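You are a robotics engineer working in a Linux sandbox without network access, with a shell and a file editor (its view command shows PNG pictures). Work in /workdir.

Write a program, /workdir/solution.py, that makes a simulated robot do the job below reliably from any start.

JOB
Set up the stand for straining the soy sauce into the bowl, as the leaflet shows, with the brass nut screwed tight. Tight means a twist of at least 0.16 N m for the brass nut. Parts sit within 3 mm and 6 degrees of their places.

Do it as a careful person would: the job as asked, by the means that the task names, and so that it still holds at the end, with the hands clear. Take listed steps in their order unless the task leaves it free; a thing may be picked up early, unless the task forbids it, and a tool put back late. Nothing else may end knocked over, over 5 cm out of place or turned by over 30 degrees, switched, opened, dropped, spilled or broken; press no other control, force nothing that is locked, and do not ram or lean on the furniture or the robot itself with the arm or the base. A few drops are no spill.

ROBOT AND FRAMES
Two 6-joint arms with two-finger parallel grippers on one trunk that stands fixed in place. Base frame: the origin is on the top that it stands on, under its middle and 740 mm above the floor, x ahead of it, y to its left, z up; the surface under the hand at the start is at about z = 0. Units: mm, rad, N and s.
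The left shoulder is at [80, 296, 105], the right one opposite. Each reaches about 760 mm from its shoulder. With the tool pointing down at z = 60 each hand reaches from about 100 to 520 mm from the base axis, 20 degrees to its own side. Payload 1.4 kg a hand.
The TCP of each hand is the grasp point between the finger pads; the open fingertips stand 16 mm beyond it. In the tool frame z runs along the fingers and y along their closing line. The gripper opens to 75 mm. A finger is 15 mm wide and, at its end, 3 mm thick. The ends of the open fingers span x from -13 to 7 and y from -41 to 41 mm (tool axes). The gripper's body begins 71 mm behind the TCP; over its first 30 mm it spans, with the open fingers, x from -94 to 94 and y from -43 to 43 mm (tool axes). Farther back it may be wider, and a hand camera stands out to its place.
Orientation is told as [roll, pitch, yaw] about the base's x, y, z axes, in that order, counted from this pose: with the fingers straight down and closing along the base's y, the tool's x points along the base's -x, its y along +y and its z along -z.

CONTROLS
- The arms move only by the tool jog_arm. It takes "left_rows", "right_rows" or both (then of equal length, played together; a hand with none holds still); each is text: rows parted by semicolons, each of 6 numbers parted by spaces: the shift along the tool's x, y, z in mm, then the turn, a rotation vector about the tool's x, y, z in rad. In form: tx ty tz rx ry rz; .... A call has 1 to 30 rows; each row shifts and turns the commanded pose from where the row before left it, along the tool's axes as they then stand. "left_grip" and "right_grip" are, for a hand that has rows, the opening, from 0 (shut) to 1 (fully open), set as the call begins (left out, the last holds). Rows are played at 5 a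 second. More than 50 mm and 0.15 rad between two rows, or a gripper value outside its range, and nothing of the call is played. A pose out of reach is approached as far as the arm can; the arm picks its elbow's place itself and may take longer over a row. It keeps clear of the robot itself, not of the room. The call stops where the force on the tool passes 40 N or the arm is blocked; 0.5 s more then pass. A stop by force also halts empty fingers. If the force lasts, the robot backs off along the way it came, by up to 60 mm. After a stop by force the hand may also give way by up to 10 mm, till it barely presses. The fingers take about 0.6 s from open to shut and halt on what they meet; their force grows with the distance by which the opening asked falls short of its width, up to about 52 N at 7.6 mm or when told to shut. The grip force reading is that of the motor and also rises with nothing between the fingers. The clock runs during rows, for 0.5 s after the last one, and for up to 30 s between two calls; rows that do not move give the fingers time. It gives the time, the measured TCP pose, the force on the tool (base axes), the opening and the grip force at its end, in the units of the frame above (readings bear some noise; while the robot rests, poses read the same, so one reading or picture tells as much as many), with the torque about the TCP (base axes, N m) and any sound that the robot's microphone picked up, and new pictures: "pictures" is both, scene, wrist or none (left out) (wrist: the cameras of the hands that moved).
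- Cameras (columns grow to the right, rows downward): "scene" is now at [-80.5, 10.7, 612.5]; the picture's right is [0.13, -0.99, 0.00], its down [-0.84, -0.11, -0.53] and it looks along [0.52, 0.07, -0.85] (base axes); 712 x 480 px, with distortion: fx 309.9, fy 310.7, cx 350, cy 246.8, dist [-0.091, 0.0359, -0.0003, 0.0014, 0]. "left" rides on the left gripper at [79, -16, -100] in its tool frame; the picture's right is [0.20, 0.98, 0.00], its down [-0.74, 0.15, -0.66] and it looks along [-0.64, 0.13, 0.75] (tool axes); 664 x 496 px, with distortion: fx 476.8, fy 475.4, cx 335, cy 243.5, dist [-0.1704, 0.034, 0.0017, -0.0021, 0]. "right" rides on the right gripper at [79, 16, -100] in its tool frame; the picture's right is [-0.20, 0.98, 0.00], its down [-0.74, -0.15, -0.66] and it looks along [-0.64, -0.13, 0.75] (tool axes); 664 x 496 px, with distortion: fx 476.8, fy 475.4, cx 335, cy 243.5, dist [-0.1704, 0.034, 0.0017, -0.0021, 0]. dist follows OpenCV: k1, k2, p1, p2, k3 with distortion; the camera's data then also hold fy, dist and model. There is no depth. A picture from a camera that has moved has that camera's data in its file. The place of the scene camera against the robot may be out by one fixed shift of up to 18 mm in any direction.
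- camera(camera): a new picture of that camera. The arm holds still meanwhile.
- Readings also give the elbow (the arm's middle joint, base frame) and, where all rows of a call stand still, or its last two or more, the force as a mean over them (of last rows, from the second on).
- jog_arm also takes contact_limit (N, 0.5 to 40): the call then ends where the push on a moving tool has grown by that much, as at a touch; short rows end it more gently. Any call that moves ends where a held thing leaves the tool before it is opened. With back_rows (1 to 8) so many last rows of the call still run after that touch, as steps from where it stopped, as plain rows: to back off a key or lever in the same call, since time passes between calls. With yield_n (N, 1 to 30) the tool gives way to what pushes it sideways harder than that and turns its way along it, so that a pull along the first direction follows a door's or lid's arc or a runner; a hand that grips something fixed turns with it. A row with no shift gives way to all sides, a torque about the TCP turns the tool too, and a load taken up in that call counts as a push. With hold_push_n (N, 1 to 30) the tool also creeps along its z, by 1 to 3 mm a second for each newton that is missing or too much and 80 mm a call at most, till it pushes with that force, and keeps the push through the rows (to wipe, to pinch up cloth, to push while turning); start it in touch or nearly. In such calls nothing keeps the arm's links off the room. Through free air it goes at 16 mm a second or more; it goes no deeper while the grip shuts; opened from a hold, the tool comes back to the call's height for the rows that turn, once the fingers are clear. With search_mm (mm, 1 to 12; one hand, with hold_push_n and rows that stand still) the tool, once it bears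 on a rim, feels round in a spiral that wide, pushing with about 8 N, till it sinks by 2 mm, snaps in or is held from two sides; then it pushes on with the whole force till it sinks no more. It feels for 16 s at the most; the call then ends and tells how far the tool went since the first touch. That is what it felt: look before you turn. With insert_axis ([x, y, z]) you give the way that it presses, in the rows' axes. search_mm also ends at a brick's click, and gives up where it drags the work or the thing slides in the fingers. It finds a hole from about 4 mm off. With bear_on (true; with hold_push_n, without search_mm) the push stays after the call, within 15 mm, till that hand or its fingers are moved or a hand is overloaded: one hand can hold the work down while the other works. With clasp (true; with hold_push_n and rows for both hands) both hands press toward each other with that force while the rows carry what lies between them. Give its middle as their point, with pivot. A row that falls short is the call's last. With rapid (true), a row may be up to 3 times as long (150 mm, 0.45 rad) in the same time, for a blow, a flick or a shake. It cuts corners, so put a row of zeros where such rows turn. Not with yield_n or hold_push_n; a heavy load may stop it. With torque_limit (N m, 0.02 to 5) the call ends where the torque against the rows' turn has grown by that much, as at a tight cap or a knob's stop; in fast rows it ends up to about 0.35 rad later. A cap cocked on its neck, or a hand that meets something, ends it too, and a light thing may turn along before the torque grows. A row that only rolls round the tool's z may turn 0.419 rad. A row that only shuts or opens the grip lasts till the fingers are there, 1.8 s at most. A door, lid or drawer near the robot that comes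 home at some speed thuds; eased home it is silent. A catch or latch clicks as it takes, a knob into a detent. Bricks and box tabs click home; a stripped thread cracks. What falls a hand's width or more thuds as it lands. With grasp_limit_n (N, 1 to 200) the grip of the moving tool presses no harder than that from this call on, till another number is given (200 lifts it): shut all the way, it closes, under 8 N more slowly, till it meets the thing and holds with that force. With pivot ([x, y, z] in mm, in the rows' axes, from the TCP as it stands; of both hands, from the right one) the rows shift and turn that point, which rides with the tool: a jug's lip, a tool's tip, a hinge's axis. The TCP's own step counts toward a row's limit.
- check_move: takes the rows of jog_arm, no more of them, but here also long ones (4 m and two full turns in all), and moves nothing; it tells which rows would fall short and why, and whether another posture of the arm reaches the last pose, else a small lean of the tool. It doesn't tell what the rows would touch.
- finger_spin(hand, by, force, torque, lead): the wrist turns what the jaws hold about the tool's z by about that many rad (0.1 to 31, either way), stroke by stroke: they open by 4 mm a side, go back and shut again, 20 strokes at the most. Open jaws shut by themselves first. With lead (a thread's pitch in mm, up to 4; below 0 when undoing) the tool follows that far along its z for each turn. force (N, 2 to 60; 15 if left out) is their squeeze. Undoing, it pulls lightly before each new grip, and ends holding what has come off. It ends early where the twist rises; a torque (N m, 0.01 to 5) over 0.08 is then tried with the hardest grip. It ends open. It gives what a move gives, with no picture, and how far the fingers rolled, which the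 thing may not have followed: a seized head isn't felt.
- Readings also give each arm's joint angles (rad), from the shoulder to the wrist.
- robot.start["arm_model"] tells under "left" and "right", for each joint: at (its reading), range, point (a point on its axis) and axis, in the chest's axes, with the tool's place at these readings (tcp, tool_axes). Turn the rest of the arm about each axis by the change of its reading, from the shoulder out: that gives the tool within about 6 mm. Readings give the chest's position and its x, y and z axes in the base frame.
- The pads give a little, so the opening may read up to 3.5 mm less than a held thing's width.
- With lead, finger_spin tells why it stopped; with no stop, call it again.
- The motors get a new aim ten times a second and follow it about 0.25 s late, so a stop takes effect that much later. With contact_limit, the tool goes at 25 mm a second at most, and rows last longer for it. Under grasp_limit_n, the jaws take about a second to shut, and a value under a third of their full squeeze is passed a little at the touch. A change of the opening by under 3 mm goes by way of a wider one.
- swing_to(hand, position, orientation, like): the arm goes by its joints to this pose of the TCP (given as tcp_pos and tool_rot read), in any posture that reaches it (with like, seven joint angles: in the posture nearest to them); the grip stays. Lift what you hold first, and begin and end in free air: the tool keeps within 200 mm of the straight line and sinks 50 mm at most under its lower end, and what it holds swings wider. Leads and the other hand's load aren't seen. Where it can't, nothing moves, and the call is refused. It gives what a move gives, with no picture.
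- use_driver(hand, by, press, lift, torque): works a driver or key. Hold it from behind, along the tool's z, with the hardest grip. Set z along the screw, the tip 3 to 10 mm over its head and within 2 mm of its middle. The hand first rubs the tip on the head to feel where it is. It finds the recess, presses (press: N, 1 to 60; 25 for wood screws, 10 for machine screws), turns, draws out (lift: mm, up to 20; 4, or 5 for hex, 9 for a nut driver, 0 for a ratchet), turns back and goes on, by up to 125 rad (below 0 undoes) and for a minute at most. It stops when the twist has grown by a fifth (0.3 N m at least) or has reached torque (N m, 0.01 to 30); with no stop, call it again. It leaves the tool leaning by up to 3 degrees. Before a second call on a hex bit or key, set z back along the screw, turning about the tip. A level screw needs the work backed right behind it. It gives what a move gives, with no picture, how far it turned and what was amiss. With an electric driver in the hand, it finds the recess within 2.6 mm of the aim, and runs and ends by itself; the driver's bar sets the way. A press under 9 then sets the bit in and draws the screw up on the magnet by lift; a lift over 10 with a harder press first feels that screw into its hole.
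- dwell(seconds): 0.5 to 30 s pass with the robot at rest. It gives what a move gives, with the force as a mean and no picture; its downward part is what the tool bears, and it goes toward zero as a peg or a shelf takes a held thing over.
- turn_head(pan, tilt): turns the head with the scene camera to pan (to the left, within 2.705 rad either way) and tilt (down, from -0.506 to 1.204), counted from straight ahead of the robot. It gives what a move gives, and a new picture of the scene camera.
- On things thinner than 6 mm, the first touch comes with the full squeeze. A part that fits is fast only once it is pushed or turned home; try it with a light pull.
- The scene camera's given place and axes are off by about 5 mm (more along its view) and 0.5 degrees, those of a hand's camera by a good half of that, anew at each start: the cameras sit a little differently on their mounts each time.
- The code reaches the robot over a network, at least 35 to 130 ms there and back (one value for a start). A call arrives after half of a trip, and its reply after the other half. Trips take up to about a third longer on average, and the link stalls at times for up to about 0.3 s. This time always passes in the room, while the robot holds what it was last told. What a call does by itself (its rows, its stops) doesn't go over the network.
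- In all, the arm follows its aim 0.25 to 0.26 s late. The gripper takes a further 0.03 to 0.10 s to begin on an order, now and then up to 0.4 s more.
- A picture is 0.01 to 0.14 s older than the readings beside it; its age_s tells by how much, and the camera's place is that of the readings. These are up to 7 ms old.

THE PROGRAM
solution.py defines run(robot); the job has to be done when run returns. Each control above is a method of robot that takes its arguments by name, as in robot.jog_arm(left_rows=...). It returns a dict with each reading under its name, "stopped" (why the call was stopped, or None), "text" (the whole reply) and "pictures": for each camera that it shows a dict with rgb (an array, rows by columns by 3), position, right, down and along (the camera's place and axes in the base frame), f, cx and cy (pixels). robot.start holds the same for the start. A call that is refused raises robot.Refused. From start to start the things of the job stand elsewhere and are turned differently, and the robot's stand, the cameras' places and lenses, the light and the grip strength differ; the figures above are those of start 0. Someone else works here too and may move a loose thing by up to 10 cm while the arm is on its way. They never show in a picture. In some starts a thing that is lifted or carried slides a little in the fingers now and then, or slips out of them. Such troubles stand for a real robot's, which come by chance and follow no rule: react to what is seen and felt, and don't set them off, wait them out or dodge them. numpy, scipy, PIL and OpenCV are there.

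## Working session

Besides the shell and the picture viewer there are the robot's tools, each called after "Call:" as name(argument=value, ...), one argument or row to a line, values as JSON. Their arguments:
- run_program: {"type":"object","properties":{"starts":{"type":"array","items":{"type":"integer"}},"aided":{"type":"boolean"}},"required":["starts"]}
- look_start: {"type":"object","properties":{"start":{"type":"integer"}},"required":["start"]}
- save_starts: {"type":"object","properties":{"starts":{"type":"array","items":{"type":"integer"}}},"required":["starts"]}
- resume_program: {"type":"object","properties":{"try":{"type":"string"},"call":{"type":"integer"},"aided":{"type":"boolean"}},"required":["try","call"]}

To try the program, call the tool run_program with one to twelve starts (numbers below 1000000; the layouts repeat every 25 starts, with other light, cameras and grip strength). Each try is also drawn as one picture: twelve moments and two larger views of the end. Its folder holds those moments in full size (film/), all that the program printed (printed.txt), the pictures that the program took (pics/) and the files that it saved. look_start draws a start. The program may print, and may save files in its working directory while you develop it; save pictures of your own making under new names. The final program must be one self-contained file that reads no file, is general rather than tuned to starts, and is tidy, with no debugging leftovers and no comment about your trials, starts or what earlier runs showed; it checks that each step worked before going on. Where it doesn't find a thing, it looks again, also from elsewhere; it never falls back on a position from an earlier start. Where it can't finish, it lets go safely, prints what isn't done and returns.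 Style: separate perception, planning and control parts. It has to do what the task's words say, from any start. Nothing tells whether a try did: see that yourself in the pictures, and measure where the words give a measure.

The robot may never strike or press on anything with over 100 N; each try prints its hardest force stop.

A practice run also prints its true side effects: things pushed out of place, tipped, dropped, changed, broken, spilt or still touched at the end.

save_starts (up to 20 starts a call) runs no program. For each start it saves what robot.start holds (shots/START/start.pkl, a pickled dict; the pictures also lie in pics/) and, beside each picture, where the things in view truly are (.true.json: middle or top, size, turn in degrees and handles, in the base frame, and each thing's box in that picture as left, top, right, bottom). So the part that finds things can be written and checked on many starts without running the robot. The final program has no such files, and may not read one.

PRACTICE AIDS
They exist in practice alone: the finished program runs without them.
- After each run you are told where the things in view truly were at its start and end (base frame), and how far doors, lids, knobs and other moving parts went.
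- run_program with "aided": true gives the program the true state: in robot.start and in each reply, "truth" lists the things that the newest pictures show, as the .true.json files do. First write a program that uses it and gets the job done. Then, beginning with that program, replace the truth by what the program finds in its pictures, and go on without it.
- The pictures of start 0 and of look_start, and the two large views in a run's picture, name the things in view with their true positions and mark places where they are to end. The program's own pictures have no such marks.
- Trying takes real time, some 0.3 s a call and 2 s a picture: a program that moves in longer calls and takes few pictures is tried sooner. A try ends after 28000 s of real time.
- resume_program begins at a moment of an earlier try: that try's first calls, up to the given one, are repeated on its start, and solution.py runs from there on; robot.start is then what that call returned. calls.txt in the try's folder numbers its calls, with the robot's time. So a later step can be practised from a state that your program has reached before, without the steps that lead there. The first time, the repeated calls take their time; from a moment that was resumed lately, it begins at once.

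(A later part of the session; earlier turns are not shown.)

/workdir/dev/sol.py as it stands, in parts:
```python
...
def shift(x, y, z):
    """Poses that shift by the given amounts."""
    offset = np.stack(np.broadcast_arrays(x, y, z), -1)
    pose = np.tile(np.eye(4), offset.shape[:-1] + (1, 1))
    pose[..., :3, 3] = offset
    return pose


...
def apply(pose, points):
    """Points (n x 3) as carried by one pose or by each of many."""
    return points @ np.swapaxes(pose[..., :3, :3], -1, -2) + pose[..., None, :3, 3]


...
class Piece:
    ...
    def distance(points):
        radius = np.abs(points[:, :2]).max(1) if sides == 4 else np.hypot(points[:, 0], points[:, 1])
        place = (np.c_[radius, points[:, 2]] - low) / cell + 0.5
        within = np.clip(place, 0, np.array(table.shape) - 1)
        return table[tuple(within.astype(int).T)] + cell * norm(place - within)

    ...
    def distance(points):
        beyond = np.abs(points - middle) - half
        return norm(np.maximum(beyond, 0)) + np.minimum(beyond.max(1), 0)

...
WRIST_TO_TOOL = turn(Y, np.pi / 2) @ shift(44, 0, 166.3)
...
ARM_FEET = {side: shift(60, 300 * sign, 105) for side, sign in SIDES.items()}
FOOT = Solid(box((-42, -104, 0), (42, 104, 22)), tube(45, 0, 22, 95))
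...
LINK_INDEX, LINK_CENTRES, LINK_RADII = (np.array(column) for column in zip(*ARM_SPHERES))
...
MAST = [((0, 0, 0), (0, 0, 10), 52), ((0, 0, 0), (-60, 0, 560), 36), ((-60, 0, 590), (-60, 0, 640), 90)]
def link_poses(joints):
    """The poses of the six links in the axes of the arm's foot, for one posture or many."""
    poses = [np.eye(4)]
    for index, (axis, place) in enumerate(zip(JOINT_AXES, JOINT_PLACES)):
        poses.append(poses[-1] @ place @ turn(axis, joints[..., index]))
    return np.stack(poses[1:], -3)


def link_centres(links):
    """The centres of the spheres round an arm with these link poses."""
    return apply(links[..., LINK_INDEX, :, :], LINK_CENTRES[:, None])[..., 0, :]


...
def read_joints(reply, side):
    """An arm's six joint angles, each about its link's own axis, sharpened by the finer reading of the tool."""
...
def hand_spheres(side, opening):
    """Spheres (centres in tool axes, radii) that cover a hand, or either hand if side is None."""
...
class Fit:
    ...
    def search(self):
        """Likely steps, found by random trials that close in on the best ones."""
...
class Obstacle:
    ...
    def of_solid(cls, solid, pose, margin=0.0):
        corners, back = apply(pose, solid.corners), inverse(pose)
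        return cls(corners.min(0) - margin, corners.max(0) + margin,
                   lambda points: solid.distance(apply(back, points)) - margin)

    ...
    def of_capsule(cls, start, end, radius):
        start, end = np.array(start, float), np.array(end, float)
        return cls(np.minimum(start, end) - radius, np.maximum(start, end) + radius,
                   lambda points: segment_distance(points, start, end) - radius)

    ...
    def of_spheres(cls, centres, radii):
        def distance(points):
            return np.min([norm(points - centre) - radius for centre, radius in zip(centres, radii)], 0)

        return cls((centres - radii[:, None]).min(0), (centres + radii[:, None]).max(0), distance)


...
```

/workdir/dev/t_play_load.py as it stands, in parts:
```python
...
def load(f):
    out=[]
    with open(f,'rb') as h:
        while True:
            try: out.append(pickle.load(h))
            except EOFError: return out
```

Call:
run_program(
  starts=[102,103,104,106,114,118,149,115],
)

```text
start 102: the program ran to its end; ended at 1938 s after 884 calls; force stops 0; side effects: none; picture: runs/025_start102/film.png
truly, at the start (base frame, mm): catch bowl middle [438.0, -262.0, 29.0], turned 14.0 degrees; square post middle [434.0, 246.0, 113.0], turned -88.0 degrees; ring arm middle [348.0, 432.0, 30.0], turned -82.0 degrees; steel funnel middle [458.0, -57.0, 47.0], turned -14.0 degrees; gauze disc middle [364.0, -84.0, 24.0], turned 24.0 degrees; red spacer middle [228.0, 166.0, 12.0], turned 89.0 degrees; ring arm middle [343.0, 323.0, 30.0], turned -88.0 degrees; strainer cup middle [194.0, -178.0, 22.0], turned -144.0 degrees; seed basket middle [315.0, -288.0, 25.0], turned -55.0 degrees; brass nut middle [206.0, 85.0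, 9.0], turned 40.0 degrees; green board middle [346.0, 328.0, 17.0], turned -88.0 degrees; blue board middle [365.0, -180.0, 16.0], turned -90.0 degrees; teal t-shirt middle [437.0, -435.0, 41.0]; washing tub middle [445.0, -440.0, 35.0], turned 0.0 degrees; slate base middle [360.0, 70.0, 30.0], turned -90.0 degrees; straining stand leaflet middle [618.0, -104.0, 133.0], turned -88.0 degrees
truly, at the end (base frame, mm): catch bowl middle [324.0, 70.0, 41.0], turned 62.0 degrees; ring arm middle [367.0, 70.0, 127.0], turned -90.0 degrees; steel funnel middle [324.0, 70.0, 89.0], turned 6.0 degrees; gauze disc middle [324.0, 70.0, 129.0], turned 29.0 degrees; red spacer middle [429.0, 70.0, 160.0], turned 90.0 degrees; ring arm middle [366.0, 70.0, 191.0], turned -90.0 degrees; strainer cup middle [325.0, 41.0, 170.0], turned -89.0 degrees; seed basket middle [324.0, 70.0, 194.0], turned 25.0 degrees; brass nut middle [428.0, 70.0, 223.0], turned 97.0 degrees
spacer: it would not go onto its seat
spacer: the left arm cannot reach so far
end 884 calls 1938s real 2770s

start 103: the program ran to its end; ended at 659 s after 330 calls; force stops 0; side effects: none; picture: runs/025_start103/film.png
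truly, at the start (base frame, mm): catch bowl middle [426.0, -319.0, 29.0], turned 39.0 degrees; square post middle [441.0, 139.0, 113.0], turned -86.0 degrees; ring arm middle [378.0, 360.0, 29.0], turned 103.0 degrees; steel funnel middle [454.0, -182.0, 47.0], turned -175.0 degrees; gauze disc middle [159.0, -139.0, 16.0], turned 32.0 degrees; red spacer middle [215.0, -15.0, 10.0], turned 13.0 degrees; ring arm middle [348.0, 213.0, 30.0], turned -86.0 degrees; strainer cup middle [303.0, -243.0, 30.0], turned -103.0 degrees; seed basket middle [221.0, -403.0, 22.0], turned -164.0 degrees; brass nut middle [369.0, 101.0, 17.0], turned -119.0 degrees; blue board middle [365.0, -280.0, 16.0], turned -90.0 degrees; green board middle [350.0, 218.0, 17.0], turned -86.0 degrees; blue straining cloth middle [591.0, 232.0, 15.0]; straining stand leaflet middle [620.0, -220.0, 133.0], turned -90.0 degrees; teal t-shirt middle [437.0, -535.0, 41.0]; washing tub middle [445.0, -540.0, 35.0], turned 0.0 degrees
truly, at the end (base frame, mm): catch bowl middle [326.0, -30.0, 41.0], turned 82.0 degrees; square post middle [429.0, -30.0, 125.0], turned -90.0 degrees; ring arm middle [367.0, -30.0, 127.0], turned -90.0 degrees; steel funnel middle [325.0, -31.0, 89.0], turned 86.0 degrees; gauze disc middle [324.0, -32.0, 129.0], turned 65.0 degrees; red spacer middle [215.0, -15.0, 10.0], turned 13.0 degrees; ring arm middle [348.0, 213.0, 30.0], turned -86.0 degrees; strainer cup middle [303.0, -243.0, 30.0], turned -103.0 degrees; seed basket middle [221.0, -403.0, 22.0], turned -164.0 degrees; brass nut middle [369.0, 101.0, 17.0], turned -119.0 degrees
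spacer: the right arm was stopped: a row fell short
spacer: the right arm was stopped: a row fell short
spacer: the right arm was stopped: a row fell short
spacer: the right arm was stopped: a row fell short
spacer: the right arm was stopped: a row fell short
spacer: the right arm was stopped: a row fell short
spacer: the right arm was stopped: a row fell short
Stopped: the spacer could not be fitted.  Not done: spacer, upper arm, nut, cup, basket.
end 330 calls 659s real 1046s

start 104: the program ran to its end; ended at 1527 s after 650 calls; force stops 0; side effects: none; picture: runs/025_start104/film.png
truly, at the start (base frame, mm): catch bowl middle [393.0, -350.0, 29.0], turned 90.0 degrees; square post middle [450.0, 135.0, 113.0], turned -90.0 degrees; ring arm middle [318.0, 362.0, 30.0], turned 145.0 degrees; steel funnel middle [186.0, -87.0, 39.0], turned -157.0 degrees; gauze disc middle [191.0, 26.0, 16.0], turned -47.0 degrees; red spacer middle [447.0, 80.0, 15.0], turned -80.0 degrees; ring arm middle [363.0, 215.0, 30.0], turned -90.0 degrees; strainer cup middle [373.0, -208.0, 30.0], turned 179.0 degrees; seed basket middle [162.0, -241.0, 17.0], turned -54.0 degrees; brass nut middle [240.0, 105.0, 17.0], turned -32.0 degrees; blue board middle [374.0, -291.0, 16.0], turned -89.0 degrees; green board middle [365.0, 220.0, 17.0], turned -90.0 degrees; blue straining cloth middle [591.0, 232.0, 15.0]; straining stand leaflet middle [624.0, -217.0, 133.0], turned -89.0 degrees; teal t-shirt middle [437.0, -535.0, 41.0]; washing tub middle [445.0, -540.0, 35.0], turned 0.0 degrees
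truly, at the end (base frame, mm): catch bowl middle [325.0, -30.0, 41.0], turned 163.0 degrees; ring arm middle [366.0, -30.0, 191.0], turned -90.0 degrees; steel funnel middle [326.0, -31.0, 89.0], turned 69.0 degrees; gauze disc middle [326.0, -31.0, 129.0], turned -67.0 degrees; red spacer middle [429.0, -30.0, 160.0], turned -91.0 degrees; ring arm middle [367.0, -30.0, 127.0], turned -90.0 degrees; strainer cup middle [325.0, -58.0, 170.0], turned -90.0 degrees; seed basket middle [162.0, -241.0, 17.0], turned -54.0 degrees; brass nut middle [428.0, -30.0, 223.0], turned -56.0 degrees
gauze disc: it seems 5.8 mm and 3 degrees off its seat
basket: swing_to was refused: it found no way there; nothing moved
basket: the left arm was stopped: a row fell short
basket: the left arm was stopped: a row fell short
basket: the left arm was stopped: a row fell short
basket: the left arm was stopped: a row fell short
basket: the left arm was stopped: a row fell short
basket: the left arm was stopped: a row fell short
Stopped: the basket could not be fitted.  Not done: basket.
end 650 calls 1526s real 2072s

start 106: the program ran to its end; ended at 1447 s after 686 calls; force stops 0; side effects: none; picture: runs/025_start106/film.png
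truly, at the start (base frame, mm): catch bowl middle [420.0, -435.0, 29.0], turned -90.0 degrees; square post middle [450.0, 35.0, 113.0], turned -90.0 degrees; ring arm middle [295.0, 228.0, 30.0], turned -69.0 degrees; steel funnel middle [140.0, -433.0, 39.0], turned 177.0 degrees; gauze disc middle [324.0, -332.0, 24.0], turned 74.0 degrees; red spacer middle [319.0, 14.0, 18.0], turned 149.0 degrees; ring arm middle [201.0, 45.0, 27.0], turned -34.0 degrees; strainer cup middle [176.0, -247.0, 22.0], turned 71.0 degrees; seed basket middle [316.0, -410.0, 25.0], turned 5.0 degrees; brass nut middle [478.0, 304.0, 9.0], turned -136.0 degrees; blue board middle [365.0, -380.0, 16.0], turned -90.0 degrees; slate base middle [360.0, -130.0, 30.0], turned -90.0 degrees; green board middle [365.0, 120.0, 17.0], turned -90.0 degrees; straining stand leaflet middle [620.0, -320.0, 133.0], turned -90.0 degrees; white muslin middle [631.0, 327.0, 17.0]; blue straining cloth middle [591.0, 132.0, 15.0]
truly, at the end (base frame, mm): catch bowl middle [326.0, -129.0, 41.0], turned -43.0 degrees; square post middle [429.0, -130.0, 125.0], turned -90.0 degrees; ring arm middle [367.0, -130.0, 127.0], turned -90.0 degrees; steel funnel middle [326.0, -130.0, 89.0], turned -89.0 degrees; gauze disc middle [326.0, -131.0, 129.0], turned 89.0 degrees; red spacer middle [429.0, -129.0, 160.0], turned 90.0 degrees; ring arm middle [366.0, -130.0, 191.0], turned -90.0 degrees; strainer cup middle [324.0, -157.0, 170.0], turned -90.0 degrees; seed basket middle [324.0, -128.0, 194.0], turned 57.0 degrees; brass nut middle [428.0, -130.0, 223.0], turned 141.0 degrees
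upper arm: the right arm was stopped: stopped in row 11 (right hand): the held thing left the tool; the commanded pose is now the measured one
upper arm: it is not where it was
cup: the left arm was stopped: a row fell short
cup: the left arm was stopped: a row fell short
cup: it is not where it was
cup: the left arm was stopped: a row fell short
end 686 calls 1447s real 2006s

start 114: the program ran to its end; ended at 1335 s after 629 calls; force stops 0; side effects: none; picture: runs/025_start114/film.png
truly, at the start (base frame, mm): catch bowl middle [420.0, -535.0, 29.0], turned -90.0 degrees; square post middle [450.0, -65.0, 113.0], turned -90.0 degrees; ring arm middle [206.0, -36.0, 26.0], turned 180.0 degrees; steel funnel middle [192.0, -346.0, 39.0], turned 12.0 degrees; gauze disc middle [319.0, -398.0, 24.0], turned -59.0 degrees; red spacer middle [311.0, -66.0, 18.0], turned 36.0 degrees; ring arm middle [363.0, 15.0, 30.0], turned -90.0 degrees; strainer cup middle [203.0, -504.0, 22.0], turned -88.0 degrees; seed basket middle [325.0, -529.0, 25.0], turned -14.0 degrees; brass nut middle [320.0, 226.0, 9.0], turned -122.0 degrees; blue board middle [365.0, -480.0, 16.0], turned -90.0 degrees; white muslin middle [631.0, 227.0, 17.0]; green board middle [365.0, 20.0, 17.0], turned -90.0 degrees; blue straining cloth middle [591.0, 32.0, 15.0]; teal t-shirt middle [437.0, -735.0, 41.0]; washing tub middle [445.0, -740.0, 35.0], turned 0.0 degrees
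truly, at the end (base frame, mm): catch bowl middle [326.0, -229.0, 41.0], turned -48.0 degrees; square post middle [429.0, -230.0, 125.0], turned -90.0 degrees; ring arm middle [366.0, -230.0, 191.0], turned -90.0 degrees; steel funnel middle [326.0, -230.0, 89.0], turned 76.0 degrees; gauze disc middle [325.0, -231.0, 129.0], turned -37.0 degrees; red spacer middle [429.0, -230.0, 160.0], turned 0.0 degrees; ring arm middle [367.0, -230.0, 127.0], turned -90.0 degrees; strainer cup middle [324.0, -258.0, 170.0], turned -91.0 degrees; seed basket middle [325.0, -230.0, 194.0], turned 44.0 degrees; brass nut middle [428.0, -230.0, 223.0], turned -167.0 degrees
end 629 calls 1334s real 1909s

start 118: the program ran to its end; ended at 1428 s after 702 calls; force stops 0; side effects: none; picture: runs/025_start118/film.png
truly, at the start (base frame, mm): catch bowl middle [435.0, -351.0, 29.0], turned 77.0 degrees; square post middle [450.0, 135.0, 113.0], turned -90.0 degrees; ring arm middle [310.0, 394.0, 27.0], turned -164.0 degrees; steel funnel middle [446.0, -160.0, 47.0], turned -144.0 degrees; gauze disc middle [319.0, -187.0, 24.0], turned 173.0 degrees; red spacer middle [204.0, 90.0, 10.0], turned 19.0 degrees; ring arm middle [304.0, 186.0, 30.0], turned -13.0 degrees; seed basket middle [255.0, -299.0, 25.0], turned 105.0 degrees; brass nut middle [182.0, -209.0, 9.0], turned 152.0 degrees; blue board middle [365.0, -280.0, 16.0], turned -90.0 degrees; green board middle [365.0, 220.0, 17.0], turned -90.0 degrees; straining stand leaflet middle [620.0, -220.0, 133.0], turned -90.0 degrees; blue straining cloth middle [591.0, 232.0, 15.0]; teal t-shirt middle [437.0, -535.0, 41.0]; washing tub middle [445.0, -540.0, 35.0], turned 0.0 degrees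; slate base middle [360.0, -30.0, 30.0], turned -90.0 degrees
truly, at the end (base frame, mm): catch bowl middle [324.0, -31.0, 41.0], turned 134.0 degrees; square post middle [429.0, -30.0, 125.0], turned -90.0 degrees; ring arm middle [367.0, -30.0, 127.0], turned -90.0 degrees; steel funnel middle [326.0, -30.0, 89.0], turned -100.0 degrees; gauze disc middle [326.0, -31.0, 129.0], turned -151.0 degrees; red spacer middle [429.0, -30.0, 160.0], turned 0.0 degrees; ring arm middle [366.0, -30.0, 191.0], turned -90.0 degrees; strainer cup middle [325.0, -59.0, 170.0], turned -90.0 degrees; seed basket middle [326.0, -30.0, 194.0], turned -176.0 degrees; brass nut middle [428.0, -30.0, 223.0], turned 171.0 degrees
end 702 calls 1428s real 2055s

start 149: the program ran to its end; ended at 1566 s after 701 calls; force stops 0; side effects: none; picture: runs/025_start149/film.png
truly, at the start (base frame, mm): catch bowl middle [317.0, -359.0, 29.0], turned 129.0 degrees; square post middle [445.0, 136.0, 113.0], turned -90.0 degrees; ring arm middle [444.0, 396.0, 27.0], turned -179.0 degrees; steel funnel middle [470.0, -210.0, 47.0], turned 33.0 degrees; gauze disc middle [353.0, -180.0, 24.0], turned 84.0 degrees; red spacer middle [361.0, 375.0, 12.0], turned -16.0 degrees; ring arm middle [358.0, 216.0, 30.0], turned -90.0 degrees; strainer cup middle [280.0, -216.0, 30.0], turned 90.0 degrees; seed basket middle [127.0, -188.0, 17.0], turned -26.0 degrees; brass nut middle [270.0, 69.0, 15.0], turned -5.0 degrees; blue board middle [365.0, -280.0, 16.0], turned -90.0 degrees; green board middle [360.0, 221.0, 17.0], turned -90.0 degrees; blue straining cloth middle [591.0, 232.0, 15.0]; straining stand leaflet middle [626.0, -209.0, 133.0], turned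 -90.0 degrees; teal t-shirt middle [437.0, -535.0, 41.0]; washing tub middle [445.0, -540.0, 35.0], turned 0.0 degrees
truly, at the end (base frame, mm): catch bowl middle [324.0, -31.0, 41.0], turned -153.0 degrees; ring arm middle [367.0, -30.0, 127.0], turned -90.0 degrees; steel funnel middle [326.0, -29.0, 89.0], turned -68.0 degrees; gauze disc middle [325.0, -29.0, 129.0], turned 97.0 degrees; red spacer middle [429.0, -30.0, 160.0], turned 180.0 degrees; ring arm middle [366.0, -30.0, 191.0], turned -90.0 degrees; strainer cup middle [324.0, -59.0, 170.0], turned -89.0 degrees; seed basket middle [127.0, -188.0, 17.0], turned -26.0 degrees; brass nut middle [428.0, -30.0, 223.0], turned -29.0 degrees
cup: it is not where it was
basket: the left arm was stopped: a row fell short
basket: the left arm was stopped: a row fell short
basket: the left arm was stopped: a row fell short
basket: the left arm was stopped: a row fell short
basket: the left arm was stopped: a row fell short
basket: the left arm was stopped: a row fell short
basket: the left arm was stopped: a row fell short
Stopped: the basket could not be fitted.  Not done: basket.
end 701 calls 1566s real 2129s

start 115: the simulator could not run this start; take another
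```

```bash
cd /workdir/dev; for s in 103 104 149 106; do echo "#### $s"; grep -n -B6 -m2 "fell short" ../runs/025_start$s/log.txt | cut -c1-230; done; cat > t_short.py <<'E'
import pickle,sys,numpy as np
np.set_printoptions(precision=3,suppress=True,linewidth=200)
def recs(run):
    f=open(f'../runs/{run}/rec.pkl','rb')
    while True:
        try: yield pickle.load(f)
        except EOFError: return
if __name__=='__main__':
  for run in sys.argv[1:]:
    prev=None;c=0
    for r in recs(run):
        if r['k']!='call': continue
        if 'out of reach' in r['rep']['text'] and c<2:
            c+=1
            side='left' if 'left_rows' in r['args'] else 'right'
            print(run,r['n'],side,len(r['args'][side+'_rows'].split(';')),'rows'); print(r['rep']['text'][:1500]); print('cmd before',prev['cmd'][side],'\ncmd after',r['cmd'][side],'\npost',r['post'][side])
        prev=r
E
python3 t_short.py 025_start103 025_start104 025_start149 025_start106
```

```text
#### 103
505-[305 622s] CHECKPOINT gauze 305
506-[305 622s] ===== spacer
507-[306 630s] travel left 2 [0.0, -0.6, 1.45, 0.7, 0.0, 0.0] short [ 7.2  4.5 -7.9 18.1 -7.4  3.5]
508-[307 631s] opening right 42.0 -> 42.0 0.0
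509-[308 634s] travel right 3 [1.43, -0.09, 2.28, 0.62, -0.69, 1.14] short [ 5.5 -3.4  1.4  4.5  6.8  8.2]
510-[309 634s]   reg (309, 'right') [ 0.5  0.3 -0.3  0.6 -2.3  1.2] 1.1s base:0.56 green b:0.68 blue bo:0.85 bowl:0.80 spacer:0.77 nut:0.48 lower a:0.66 upper a:0.76 cup:0.64 funnel:0.74 
511:[311 638s] SETBACK the right arm was stopped: a row fell short
512-[312 638s] opening right 42.0 -> 42.0 0.1
513:[314 640s] SETBACK the right arm was stopped: a row fell short
#### 104
934-[616 1479s] glide left [  4.3 -22.4 -25.1] err [ -3.6   0.3   1.2 -10.2  12.9  -3.9] F [-1.2, 7.4, -1.0] 67.5
935-[618 1480s] SETBACK swing_to was refused: it found no way there; nothing moved
936-[619 1482s] travel right 2 [0.0, -0.6, 1.45, 0.7, 0.0, 0.0] short [-1.3  3.   0.2  9.4  2.3  1.5]
937-[620 1483s] opening left 67.8 -> 67.5 0.0
938-[621 1485s] travel left 2 [-1.43, 0.4, 1.72, 0.12, 0.08, -0.03] short [ -2.1 -21.7  20.1 -19.6   2.2  -6.8]
939-[622 1485s]   reg (622, 'left') [-1.3 -0.1 -0.6  3.8  1.3 -0.4] 0.5s blue bo:0.79 basket:0.79 
940:[624 1488s] SETBACK the left arm was stopped: a row fell short
941-[625 1489s] opening left 67.8 -> 67.5 0.0
942-[626 1491s] travel left 2 [-1.43, 0.4, 1.72, 0.13, 0.08, -0.03] short [  1.7  14.1   1.4   5.7 -12.1  17.1]
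943-[627 1491s]   reg (627, 'left') [-0.   0.6 -0.   1.   2.  -0.2] 0.7s blue bo:0.73 basket:0.79 
944:[629 1494s] SETBACK the left arm was stopped: a row fell short
#### 149
980-[660 1498s] CHECKPOINT cup 660
981-[660 1498s] ===== basket
982-[661 1507s] travel right 2 [0.0, -0.6, 1.45, 0.7, 0.0, 0.0] short [ 3.8 -1.2  8.3 -0.9  2.7  2.7]
983-[662 1508s] opening left 67.8 -> 67.9 0.1
984-[663 1513s] travel left 3 [-1.3, 0.25, 1.93, 0.13, -0.42, 0.38] short [-5.6 -2.1  1.3 12.  -7.1  6. ]
985-[664 1513s]   reg (664, 'left') [ 0.2 -0.4 -1.3  0.2  2.7  2.4] 0.7s blue bo:0.73 basket:0.66 
986:[666 1517s] SETBACK the left arm was stopped: a row fell short
987-[667 1519s] opening left 67.8 -> 67.9 0.1
988-[668 1520s] travel left 2 [-1.31, 0.25, 1.93, 0.14, -0.41, 0.38] short [-13.4  -8.7   7.9  -5.2   3.6  -7.8]
989-[669 1520s]   reg (669, 'left') [-1.7 -0.2 -0.4 -0.8  0.2  0.3] 0.6s blue bo:0.68 basket:0.69 
990-[670 1522s] glide left [-10.9 -21.9 -18.7] err [ 1.8 -0.3  3.7 -0.8 -1.4  0.4] F [-0.5, 6.1, -0.1] 67.9
991-[670 1522s] trim 0 err [ 1.8 -0.3  3.7] [-0.8 -1.4  0.4] bias [ 1.9 -1.2 -1.2  2.6 -1.8  1. ] f [0.97, 1.09, 1.03, 0.99, 0.95, 0.99]
992-[671 1522s]   reg (671, 'left') [ 0.8 -0.2 -0.5  1.   3.6  1. ] 0.5s blue bo:0.67 basket:0.64 
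993:[673 1525s] SETBACK the left arm was stopped: a row fell short
#### 106
864-[565 1160s] CHECKPOINT nut 565
865-[565 1160s] ===== cup
866-[566 1172s] travel right 2 [0.0, -0.6, 1.45, 0.7, 0.0, 0.0] short [ 9.3  4.4 -3.4  4.1  6.2 -0.4]
867-[567 1172s] opening left 75.0 -> 75.0 0.1
868-[568 1178s] travel left 3 [-1.31, 0.58, 1.48, 0.27, -0.26, 0.3] short [14.  -0.   2.7 -4.7  9.5  0.6]
869-[569 1178s]   reg (569, 'left') [ 0.7  1.   1.   0.9  3.2 -3.4] 0.7s blue bo:0.64 basket:0.91 cup:0.60 
870:[571 1181s] SETBACK the left arm was stopped: a row fell short
871-[572 1187s] opening left 75.0 -> 75.0 0.1
872-[573 1189s] travel left 2 [-1.39, 0.54, 1.54, 0.22, 0.0, 0.08] short [-25.   -0.8  -5.5   1.7  -0.7 -22.3]
873-[574 1189s]   reg (574, 'left') [-2.1 -0.4  0.6  1.9 -2.6 -0.3] 0.8s blue bo:0.77 basket:0.80 cup:0.62 
874:[576 1192s] SETBACK the left arm was stopped: a row fell short
025_start103 310 right 5 rows
t: 636.7
left_tcp_pos: [314.7, 302.1, 494.6]
left_tool_rot: [3.07, -1.534, -3.056]
left_force: [1.9, 0.1, -2.7]
left_moment: [-0.08, -0.09, -0.02]
left_gripper_width: 74.9
left_gripper_force: 0.1
left_joint angles: [0.005, -0.604, 0.0, 1.447, 0.691, 1.592, -0.003]
left_elbow: [-68.1, 298.3, 322.9]
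right_tcp_pos: [185.1, -23.5, 42.5]
right_tool_rot: [0.065, -0.752, 0.147]
right_force: [-2.3, -0.1, 2.0]
right_moment: [-0.03, -0.04, -0.06]
right_gripper_width: 42.0
right_gripper_force: 0.0
right_joint angles: [1.389, -0.065, 0.0, 2.309, 0.532, 2.246, 1.089]
right_elbow: [60.2, -297.4, 371.3]
right hand out of reach, approached as far as the arm can: row 3 (row 3: the arm would meet the robot's body; short by 7.0 mm and 0.0 rad)
right joints allow a turn about the tool's z of: [0.0, -3.316]
chest position: [-0.1, 0.0, 105.1]
chest axes: [[1.0, 0.0, 0.0], [0.0, 1.0, 0.0], [0.0, 0.0, 1.0]]
head pan, tilt: [0.599, 0.998]
cmd before [ 1.443 -0.081  2.295  0.607 -0.711  1.152] 
cmd after [ 1.352 -0.025  2.344  0.444 -0.642  1.039] 
post [ 1.393 -0.066  2.308  0.532 -0.676  1.089]
025_start103 313 right 4 rows
t: 639.6
left_tcp_pos: [314.6, 302.0, 494.8]
left_tool_rot: [3.068, -1.534, -3.053]
left_force: [1.4, -0.3, -2.2]
left_moment: [-0.09, -0.08, -0.01]
left_gripper_width: 74.9
left_gripper_force: 0.1
left_joint angles: [0.005, -0.604, 0.0, 1.447, 0.693, 1.592, -0.003]
left_elbow: [-68.1, 298.3, 322.9]
right_tcp_pos: [178.0, -23.2, 47.5]
right_tool_rot: [0.068, -0.75, 0.147]
right_force: [2.4, 0.4, -3.1]
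right_moment: [0.03, 0.05, 0.05]
right_gripper_width: 42.0
right_gripper_force: 0.1
right_joint angles: [1.417, -0.077, 0.0, 2.295, 0.572, 2.251, 1.117]
right_elbow: [61.1, -299.9, 368.0]
right hand out of reach, approached as far as the arm can: row 2 (row 2: the arm would meet the robot's body; short by 5.0 mm and 0.0 rad)
right joints allow a turn about the tool's z of: [0.0, -2.793]
chest position: [-0.1, 0.0, 105.1]
chest axes: [[1.0, 0.0, 0.0], [0.0, 1.0, 0.0], [0.0, 0.0, 1.0]]
head pan, tilt: [0.599, 0.998]
cmd before [ 1.394 -0.072  2.311  0.533 -0.677  1.093] 
cmd after [ 1.445 -0.113  2.264  0.64  -0.704  1.156] 
post [ 1.413 -0.076  2.296  0.572 -0.679  1.116]
025_start104 617 left 2 rows
t: 1479.6
left_tcp_pos: [148.1, -237.9, 67.8]
left_tool_rot: [0.023, -0.906, -1.37]
left_force: [-1.8, 7.0, -0.9]
left_moment: [-0.1, -0.01, 0.07]
left_gripper_width: 67.5
left_gripper_force: 0.1
left_joint angles: [1.426, 0.499, 0.0, 1.66, 0.077, 1.637, 0.035]
left_elbow: [85.4, 156.0, 338.7]
left hand out of reach, approached as far as the arm can: row 1 (row 1: the arm would meet the other arm; short by 15.0 mm and 0.07 rad)
right_tcp_pos: [313.9, -301.5, 482.8]
right_tool_rot: [0.328, -1.557, -0.337]
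right_force: [0.2, 1.9, -3.2]
right_moment: [-0.06, 0.09, 0.04]
right_gripper_width: 74.7
right_gripper_force: 0.1
right_joint angles: [-0.003, -0.602, 0.0, 1.447, 0.738, 1.578, 0.005]
right_elbow: [-67.6, -301.2, 325.0]
left joints allow a turn about the tool's z of: [0.0, -2.094]
chest position: [-0.0, -0.1, 105.0]
chest axes: [[1.0, 0.0, 0.0], [0.0, 1.0, 0.0], [0.0, 0.0, 1.0]]
head pan, tilt: [0.599, 0.998]
cmd before [-1.426  0.531  1.623  0.103  0.063 -0.024] 
cmd after [-1.426  0.531  1.623  0.044  0.108 -0.02 ] 
post [-1.427  0.498  1.661  0.077  0.066 -0.036]
025_start104 623 left 5 rows
t: 1486.8
left_tcp_pos: [150.4, -234.5, 63.0]
left_tool_rot: [0.052, -0.876, -1.396]
left_force: [-1.6, 7.0, -0.4]
left_moment: [0.1, 0.07, 0.07]
left_gripper_width: 67.5
left_gripper_force: 0.0
left_joint angles: [1.424, 0.508, 0.0, 1.648, 0.112, 1.644, 0.019]
left_elbow: [83.6, 151.1, 336.5]
left hand out of reach, approached as far as the arm can: row 4 (row 4: the arm would meet the other arm; short by 6.0 mm and 0.0 rad)
right_tcp_pos: [315.6, -300.6, 493.8]
right_tool_rot: [-3.093, -1.536, 3.089]
right_force: [0.4, 0.4, 3.4]
right_moment: [0.04, 0.14, -0.05]
right_gripper_width: 74.7
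right_gripper_force: 0.1
right_joint angles: [-0.002, -0.604, 0.0, 1.45, 0.689, 1.573, -0.002]
right_elbow: [-68.8, -300.9, 321.7]
left joints allow a turn about the tool's z of: [0.0, -2.094]
chest position: [-0.0, -0.1, 105.0]
chest axes: [[1.0, 0.0, 0.0], [0.0, 1.0, 0.0], [0.0, 0.0, 1.0]]
head pan, tilt: [0.599, 0.998]
cmd before [-1.433  0.372  1.729  0.146  0.104 -0.04 ] 
cmd after [-1.422  0.53   1.618  0.056  0.069 -0.034] 
post [-1.425  0.507  1.647  0.111  0.073 -0.019]
025_start149 665 left 6 rows
t: 1515.9
left_tcp_pos: [125.0, -180.8, 64.2]
left_tool_rot: [0.026, -0.904, -1.878]
left_force: [-0.5, 6.0, 0.6]
left_moment: [0.08, 0.0, -0.1]
left_gripper_width: 67.9
left_gripper_force: 0.2
left_joint angles: [1.333, 0.335, 0.0, 1.897, 0.073, 1.176, -0.354]
left_elbow: [85.0, 198.4, 357.0]
left hand out of reach, approached as far as the arm can: row 5 (row 5: the arm would meet the robot's body; short by 3.0 mm and 0.0 rad)
right_tcp_pos: [313.8, -302.8, 495.1]
right_tool_rot: [-3.049, -1.538, 3.037]
right_force: [0.9, 2.3, -1.3]
right_moment: [0.05, 0.1, -0.01]
right_gripper_width: 75.0
right_gripper_force: 0.1
right_joint angles: [-0.009, -0.602, 0.0, 1.44, 0.7, 1.574, -0.003]
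right_elbow: [-69.3, -298.9, 321.3]
left joints allow a turn about the tool's z of: [1.745, -2.443]
chest position: [-0.1, -0.1, 104.9]
chest axes: [[1.0, 0.0, 0.0], [0.0, 1.0, 0.0], [0.0, 0.0, 1.0]]
head pan, tilt: [0.6, 1.0]
cmd before [-1.297  0.267  1.903  0.112 -0.43   0.398] 
cmd after [-1.336  0.365  1.859  0.06  -0.384  0.347] 
post [-1.331  0.334  1.898  0.073 -0.395  0.355]
025_start149 672 left 4 rows
t: 1524.2
left_tcp_pos: [127.0, -184.2, 66.2]
left_tool_rot: [0.033, -0.902, -1.878]
left_force: [-1.7, 5.8, -0.1]
left_moment: [0.1, 0.04, -0.05]
left_gripper_width: 67.9
left_gripper_force: 0.1
left_joint angles: [1.333, 0.344, 0.0, 1.876, 0.086, 1.183, -0.354]
left_elbow: [84.1, 193.5, 354.0]
left hand out of reach, approached as far as the arm can: row 1 (row 1: the arm would meet the robot's body; short by 7.0 mm and 0.0 rad)
right_tcp_pos: [313.6, -303.1, 496.0]
right_tool_rot: [-3.048, -1.536, 3.034]
right_force: [-0.2, 2.3, -1.9]
right_moment: [0.06, 0.1, -0.02]
right_gripper_width: 75.0
right_gripper_force: 0.2
right_joint angles: [-0.01, -0.602, 0.0, 1.438, 0.7, 1.574, -0.003]
right_elbow: [-69.3, -298.9, 321.3]
left joints allow a turn about the tool's z of: [1.745, -2.443]
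chest position: [-0.1, -0.1, 104.9]
chest axes: [[1.0, 0.0, 0.0], [0.0, 1.0, 0.0], [0.0, 0.0, 1.0]]
head pan, tilt: [0.6, 1.0]
cmd before [-1.338  0.365  1.859  0.06  -0.381  0.344] 
cmd after [-1.36   0.432  1.828  0.019 -0.371  0.33 ] 
post [-1.331  0.342  1.876  0.086 -0.388  0.355]
025_start106 570 left 6 rows
t: 1180.3
left_tcp_pos: [164.3, -252.4, 65.4]
left_tool_rot: [0.087, -0.846, -1.782]
left_force: [-1.1, 8.8, -1.0]
left_moment: [0.08, 0.01, -0.08]
left_gripper_width: 75.0
left_gripper_force: 0.1
left_joint angles: [1.335, 0.609, 0.0, 1.452, 0.258, 1.325, -0.3]
left_elbow: [101.8, 131.9, 319.1]
left hand out of reach, approached as far as the arm can: row 3 (row 3: the arm would meet the other arm; short by 6.0 mm and 0.0 rad)
right_tcp_pos: [315.8, -303.2, 491.3]
right_tool_rot: [2.976, -1.543, -2.991]
right_force: [1.4, -1.0, 4.1]
right_moment: [-0.04, 0.1, 0.06]
right_gripper_width: 47.6
right_gripper_force: 0.1
right_joint angles: [-0.007, -0.606, 0.0, 1.456, 0.693, 1.58, 0.003]
right_elbow: [-68.5, -298.8, 322.7]
left joints allow a turn about the tool's z of: [1.571, -2.269]
chest position: [-0.0, 0.2, 105.0]
chest axes: [[1.0, 0.0, 0.0], [0.0, 1.0, 0.0], [0.0, 0.0, 1.0]]
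head pan, tilt: [0.599, 1.0]
cmd before [-1.305  0.602  1.508  0.251 -0.244  0.312] 
cmd after [-1.316  0.699  1.393  0.215 -0.219  0.307] 
post [-1.334  0.609  1.453  0.259 -0.247  0.302]
025_start106 575 left 6 rows
t: 1191.0
left_tcp_pos: [177.8, -248.8, 59.4]
left_tool_rot: [0.117, -0.838, -1.511]
left_force: [-0.4, 9.4, -0.1]
left_moment: [0.09, 0.04, -0.05]
left_gripper_width: 75.0
left_gripper_force: 0.1
left_joint angles: [1.37, 0.599, 0.0, 1.497, 0.201, 1.583, -0.094]
left_elbow: [93.4, 135.6, 322.8]
left hand out of reach, approached as far as the arm can: row 4 (row 4: the arm would meet the other arm; short by 6.0 mm and 0.0 rad)
right_tcp_pos: [316.1, -303.2, 490.9]
right_tool_rot: [2.955, -1.543, -2.972]
right_force: [0.9, 0.3, 2.0]
right_moment: [-0.04, 0.11, 0.03]
right_gripper_width: 47.6
right_gripper_force: 0.1
right_joint angles: [-0.007, -0.606, 0.0, 1.457, 0.691, 1.581, 0.005]
right_elbow: [-68.5, -298.8, 322.7]
left joints allow a turn about the tool's z of: [0.0, -2.094]
chest position: [-0.0, 0.2, 105.0]
chest axes: [[1.0, 0.0, 0.0], [0.0, 1.0, 0.0], [0.0, 0.0, 1.0]]
head pan, tilt: [0.599, 1.0]
cmd before [-1.375  0.51   1.561  0.199  0.019  0.087] 
cmd after [-1.384  0.672  1.428  0.18   0.019  0.077] 
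post [-1.369  0.599  1.498  0.202  0.012  0.096]
```

```bash
cd /workdir/dev; cat > t_guard.py <<'E'
import sys,glob,re
from sol import *
from t_short import recs
def spheres(side,q,opening=75):
    links=ARM_FEET[side]@link_poses(q); c,r=hand_spheres(side,round(opening))
    return np.vstack([link_centres(links),apply(links[5]@WRIST_TO_TOOL,c)]),np.r_[LINK_RADII,r]
def report(side,q,oq,op):
    c,r=spheres(side,q,op); other='left' if side=='right' else 'right'
    out=[]
    obs={'foot0':Obstacle.of_capsule(*MAST[0]),'mast':Obstacle.of_capsule(*MAST[1]),'ofoot':Obstacle.of_solid(FOOT,shift(*ARM_FEET[other][:2,3],0))}
    oc,orr=spheres(other,oq); obs['oarm']=Obstacle.of_spheres(oc[:17],orr[:17])
    for k,o in obs.items():
        d=o.distance(c[7:])-r[7:]; i=d.argmin()+7
        out.append(f'{k}: {d.min():.0f} (sph {i} r{r[i]:.0f} at {c[i].round()})')
    print('   ',' | '.join(out))
if __name__=='__main__':
  for run in sorted(glob.glob('../runs/02[2-5]_*')):
    run=run.split('/')[-1]; c=0
    try:
      for r in recs(run):
        if r['k']=='call' and 'out of reach' in r['rep']['text'] and c<4:
            c+=1
            side='left' if 'left_rows' in r['args'] else 'right'; other='left' if side=='right' else 'right'
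            print(run,r['n'],side,re.search(r'\(row.*\)',r['rep']['text']).group(0))
            report(side,read_joints(r['rep'],side),read_joints(r['rep'],other),r['rep'][side+'_gripper_width'])
    except Exception as e: print(run,e)
E
python3 t_guard.py; python3 -c "
import pickle
s=pickle.load(open('../shots/0/start.pkl','rb')); print(s.keys()); print(s['text']); print(s['arm_model'])" | cut -c1-1500
```

```text
024_start124 396 right (row 3: the arm would meet the other arm; short by 6.0 mm and 0.0 rad)
    foot0: 125 (sph 153 r2 at [125. 124.  47.]) | mast: 39 (sph 8 r52 at [ 89. -38. 308.]) | ofoot: 42 (sph 15 r45 at [118. 217. 160.]) | oarm: 10 (sph 15 r45 at [118. 217. 160.])
025_start103 310 right (row 3: the arm would meet the robot's body; short by 7.0 mm and 0.0 rad)
    foot0: 6 (sph 384 r25 at [ 56. -32.  62.]) | mast: 9 (sph 384 r25 at [ 56. -32.  62.]) | ofoot: 193 (sph 150 r2 at [136.  12.  80.]) | oarm: 225 (sph 15 r45 at [114.  -2. 211.])
025_start103 313 right (row 2: the arm would meet the robot's body; short by 5.0 mm and 0.0 rad)
    foot0: 5 (sph 384 r25 at [ 49. -32.  67.]) | mast: 3 (sph 384 r25 at [ 49. -32.  67.]) | ofoot: 194 (sph 150 r2 at [129.  12.  85.]) | oarm: 225 (sph 15 r45 at [106.  -2. 215.])
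025_start103 316 right (row 1: the arm would meet the robot's body; short by 10.0 mm and 0.017 rad)
    foot0: 5 (sph 384 r25 at [ 49. -33.  67.]) | mast: 4 (sph 384 r25 at [ 49. -33.  67.]) | ofoot: 194 (sph 150 r2 at [128.  12.  84.]) | oarm: 225 (sph 15 r45 at [106.  -2. 215.])
025_start103 319 right (row 1: the arm would meet the robot's body; short by 10.0 mm and 0.017 rad)
    foot0: 5 (sph 384 r25 at [ 49. -33.  67.]) | mast: 3 (sph 384 r25 at [ 49. -33.  67.]) | ofoot: 194 (sph 150 r2 at [128.  12.  84.]) | oarm: 225 (sph 15 r45 at [106.  -2. 215.])
025_start104 617 left (row 1: the arm would meet the other arm; short by 15.0 mm and 0.07 rad)
    foot0: 88 (sph 384 r25 at [ 103. -115.   66.]) | mast: 62 (sph 11 r38 at [105.  -8. 296.]) | ofoot: 21 (sph 214 r1 at [ 108. -255.  100.]) | oarm: -1 (sph 224 r1 at [ 104. -254.  111.])
025_start104 623 left (row 4: the arm would meet the other arm; short by 6.0 mm and 0.0 rad)
    foot0: 86 (sph 384 r25 at [ 106. -112.   65.]) | mast: 63 (sph 10 r38 at [100.  27. 321.]) | ofoot: 23 (sph 224 r1 at [ 106. -252.  105.]) | oarm: 0 (sph 237 r1 at [ 102. -253.  118.])
025_start104 628 left (row 4: the arm would meet the other arm; short by 4.0 mm and 0.0 rad)
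    foot0: 90 (sph 384 r25 at [ 105. -113.   74.]) | mast: 62 (sph 11 r38 at [104.  -3. 302.]) | ofoot: 25 (sph 204 r0 at [ 113. -254.   99.]) | oarm: 4 (sph 214 r1 at [ 110. -253.  110.])
025_start104 633 left (row 4: the arm would meet the other arm; short by 5.0 mm and 0.0 rad)
    foot0: 89 (sph 384 r25 at [ 105. -112.   74.]) | mast: 62 (sph 11 r38 at [104.  -3. 303.]) | ofoot: 25 (sph 204 r0 at [ 111. -253.   98.]) | oarm: 4 (sph 214 r1 at [ 109. -251.  109.])
025_start106 570 left (row 3: the arm would meet the other arm; short by 6.0 mm and 0.0 rad)
    foot0: 138 (sph 384 r25 at [ 166. -122.   71.]) | mast: 86 (sph 8 r52 at [110.  93. 356.]) | ofoot: 25 (sph 214 r1 at [ 116. -255.   95.]) | oarm: 2 (sph 237 r1 at [ 108. -254.  119.])
025_start106 575 left (row 4: the arm would meet the other arm; short by 6.0 mm and 0.0 rad)
    foot0: 119 (sph 384 r25 at [ 142. -123.   65.]) | mast: 78 (sph 10 r38 at [119.   8. 315.]) | ofoot: 29 (sph 239 r1 at [ 123. -260.  103.]) | oarm: -0 (sph 251 r2 at [ 119. -270.  125.])
025_start106 583 left (row 9: the arm would meet the other arm; short by 3.0 mm and 0.052 rad)
    foot0: 158 (sph 384 r25 at [  57. -160.  172.]) | mast: 96 (sph 8 r52 at [109. 109. 368.]) | ofoot: 29 (sph 178 r0 at [ 122. -269.  111.]) | oarm: 1 (sph 178 r0 at [ 122. -269.  111.])
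025_start149 665 left (row 5: the arm would meet the robot's body; short by 3.0 mm and 0.0 rad)
    foot0: 86 (sph 384 r25 at [145. -52.  63.]) | mast: 84 (sph 13 r48 at [139. -28. 251.]) | ofoot: 31 (sph 177 r0 at [  90. -179.   49.]) | oarm: 69 (sph 203 r0 at [  89. -181.   86.])
025_start149 672 left (row 1: the arm would meet the robot's body; short by 7.0 mm and 0.0 rad)
    foot0: 89 (sph 384 r25 at [147. -55.  65.]) | mast: 85 (sph 13 r48 at [140. -31. 253.]) | ofoot: 31 (sph 177 r0 at [  92. -183.   51.]) | oarm: 66 (sph 203 r0 at [  90. -184.   88.])
025_start149 677 left (row 4: the arm would meet the robot's body; short by 4.0 mm and 0.0 rad)
    foot0: 86 (sph 384 r25 at [145. -51.  63.]) | mast: 83 (sph 13 r48 at [139. -27. 252.]) | ofoot: 32 (sph 177 r0 at [  90. -179.   49.]) | oarm: 69 (sph 203 r0 at [  88. -180.   86.])
025_start149 682 left (row 4: the arm would meet the robot's body; short by 4.0 mm and 0.0 rad)
    foot0: 87 (sph 384 r25 at [145. -53.  64.]) | mast: 84 (sph 13 r48 at [140. -29. 253.]) | ofoot: 32 (sph 177 r0 at [  90. -180.   50.]) | oarm: 68 (sph 203 r0 at [  89. -181.   87.])
dict_keys(['stopped', 'text', 't', 'left_tcp_pos', 'left_tool_rot', 'left_force', 'left_moment', 'left_gripper_width', 'left_gripper_force', 'left_joint angles', 'left_elbow', 'right_tcp_pos', 'right_tool_rot', 'right_force', 'right_moment', 'right_gripper_width', 'right_gripper_force', 'right_joint angles', 'right_elbow', 'chest position', 'chest axes', 'head pan, tilt', 'pictures', 'arm_model'])
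t: 0.0
left_tcp_pos: [388.0, 221.3, 147.7]
left_tool_rot: [-0.012, -0.009, -0.004]
left_force: [-0.4, -0.4, -0.8]
left_moment: [0.01, -0.05, -0.03]
left_gripper_width: 75.1
left_gripper_force: 0.1
left_joint angles: [0.204, 0.426, 0.0, 1.213, 1.492, 1.56, 0.201]
left_elbow: [186.9, 273.2, 342.3]
right_tcp_pos: [398.1, -294.5, 124.9]
right_tool_rot: [0.01, 0.009, -0.005]
right_force: [0.4, 0.3, -0.9]
right_moment: [0.02, 0.01, 0.0]
right_gripper_width: 75.0
right_gripper_force: 0.1
right_joint angles: [0.01, 0.442, 0.0, 1.285, 1.422, 1.56, 0.016]
right_elbow: [192.2, -299.1, 344.9]
chest position: [0.1, 0.0, 104.9]
chest axes: [[1.0, 0.0, 0.0], [0.0, 1.0, 0.0], [0.0, 0.0, 1.0]]
head pan, tilt: [0.134, 1.014]
{'left': {'at': [0.2042, 0.42586, 0.0, 1.21388, 1.49138, 1.56085, 0.20071], 'range': [[-2.58309, 3.01942], [-1.53589, 2.05949], [0.0, 0.0], [0.03491, 3.05433], [-1.53589, 1.53589], [0.03491, 3.10669], [-2.05949, 2.05949]], 'point': [[60.0, 300.0, -40.9], [79.6, 295.9, 0.0], [79.6, 295.9, 0.0], [186.4, 273.8, 240.5], [429.8, 223.4, 283.4], [469.2, 215.2, 209.8], [430.8, 222.8, 174.1]], 'axis': [[0.0, 0.0, -1.0], [0.2028, 0.9792, 0.0], [0.0, 0.0, 0.0], [0.2028, 0.9792, 0.0], [0.2028, 0.9792, 0.0], [0.9792, -0.2028, 0.0104], [-0.0082, 0.0119, 0.9999]], 'slides': [False, False, False, False, False, False, False], 'tcp': [387.9, 221.4, 42.8], 'tool_axes': [[-1.0, 0.0035, -0.0082], [0.0036, 0.9999, -0.0119], [0.0082, -0.0119, -0.9999]]}, 'right': {'at': [0.00977, 0.44139, 0.0, 1.28526, 1.42314, 1.56067, 0.01501], 'range': [[-2.58309, 3.01942], [-1.53589, 2.05949], [0.0, 0.0], [0.03491, 3.05433], [-1.53589, 1.53589], [0.03491, 3.10669], [-2.05949, 2.05949]], 'point': [[60.0, -300.0, -40.9], [80.0, -299.8, 0.0], [80.0, -299.8, 0.0], [192.8, -298.7, 238.7], [444.1, -296.2, 260.0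], [483.0, -295.9, 185.6], [443.2, -295.9, 150.7]], 'axis': [[0.0, 0.0, 1.0], [-0.0097, 1.0, 0.0], [0.0, 0.0, 0.0], [-0.0097, 1.0, 0.0], [-0.0097, 1.0, 0.0], [-0.9999, -0.0097, 0.0083], [-0.0084, 0.01, -0.9999]], 'slides': [False, False, False, False, False, False, False], 'tcp': [398.1, -294.4, 20.0], 'tool_axes': [[-1.0, 0.0053, 0.0084], [0.0053, 0.9999, 0.0099], [-0.0084, 0.01, -0.9999]]}}
```

```bash
cd /workdir/dev; ls ../runs/025_start149/ ../runs/025_start149/film | head -40
```

```text
../runs/025_start149/:
calls.txt
ck_bowl.pkl
ck_cup.pkl
ck_funnel.pkl
ck_gauze.pkl
ck_lower.pkl
ck_nut.pkl
ck_post.pkl
ck_spacer.pkl
ck_survey.pkl
ck_upper.pkl
film
film.png
log.txt
pics
printed.txt
rec.pkl
solution.py

../runs/025_start149/film:
00_0s.png
01_45s.png
02_92s.png
03_162s.png
04_237s.png
05_374s.png
06_522s.png
07_770s.png
08_902s.png
09_1114s.png
10_1310s.png
11_1566s.png
```

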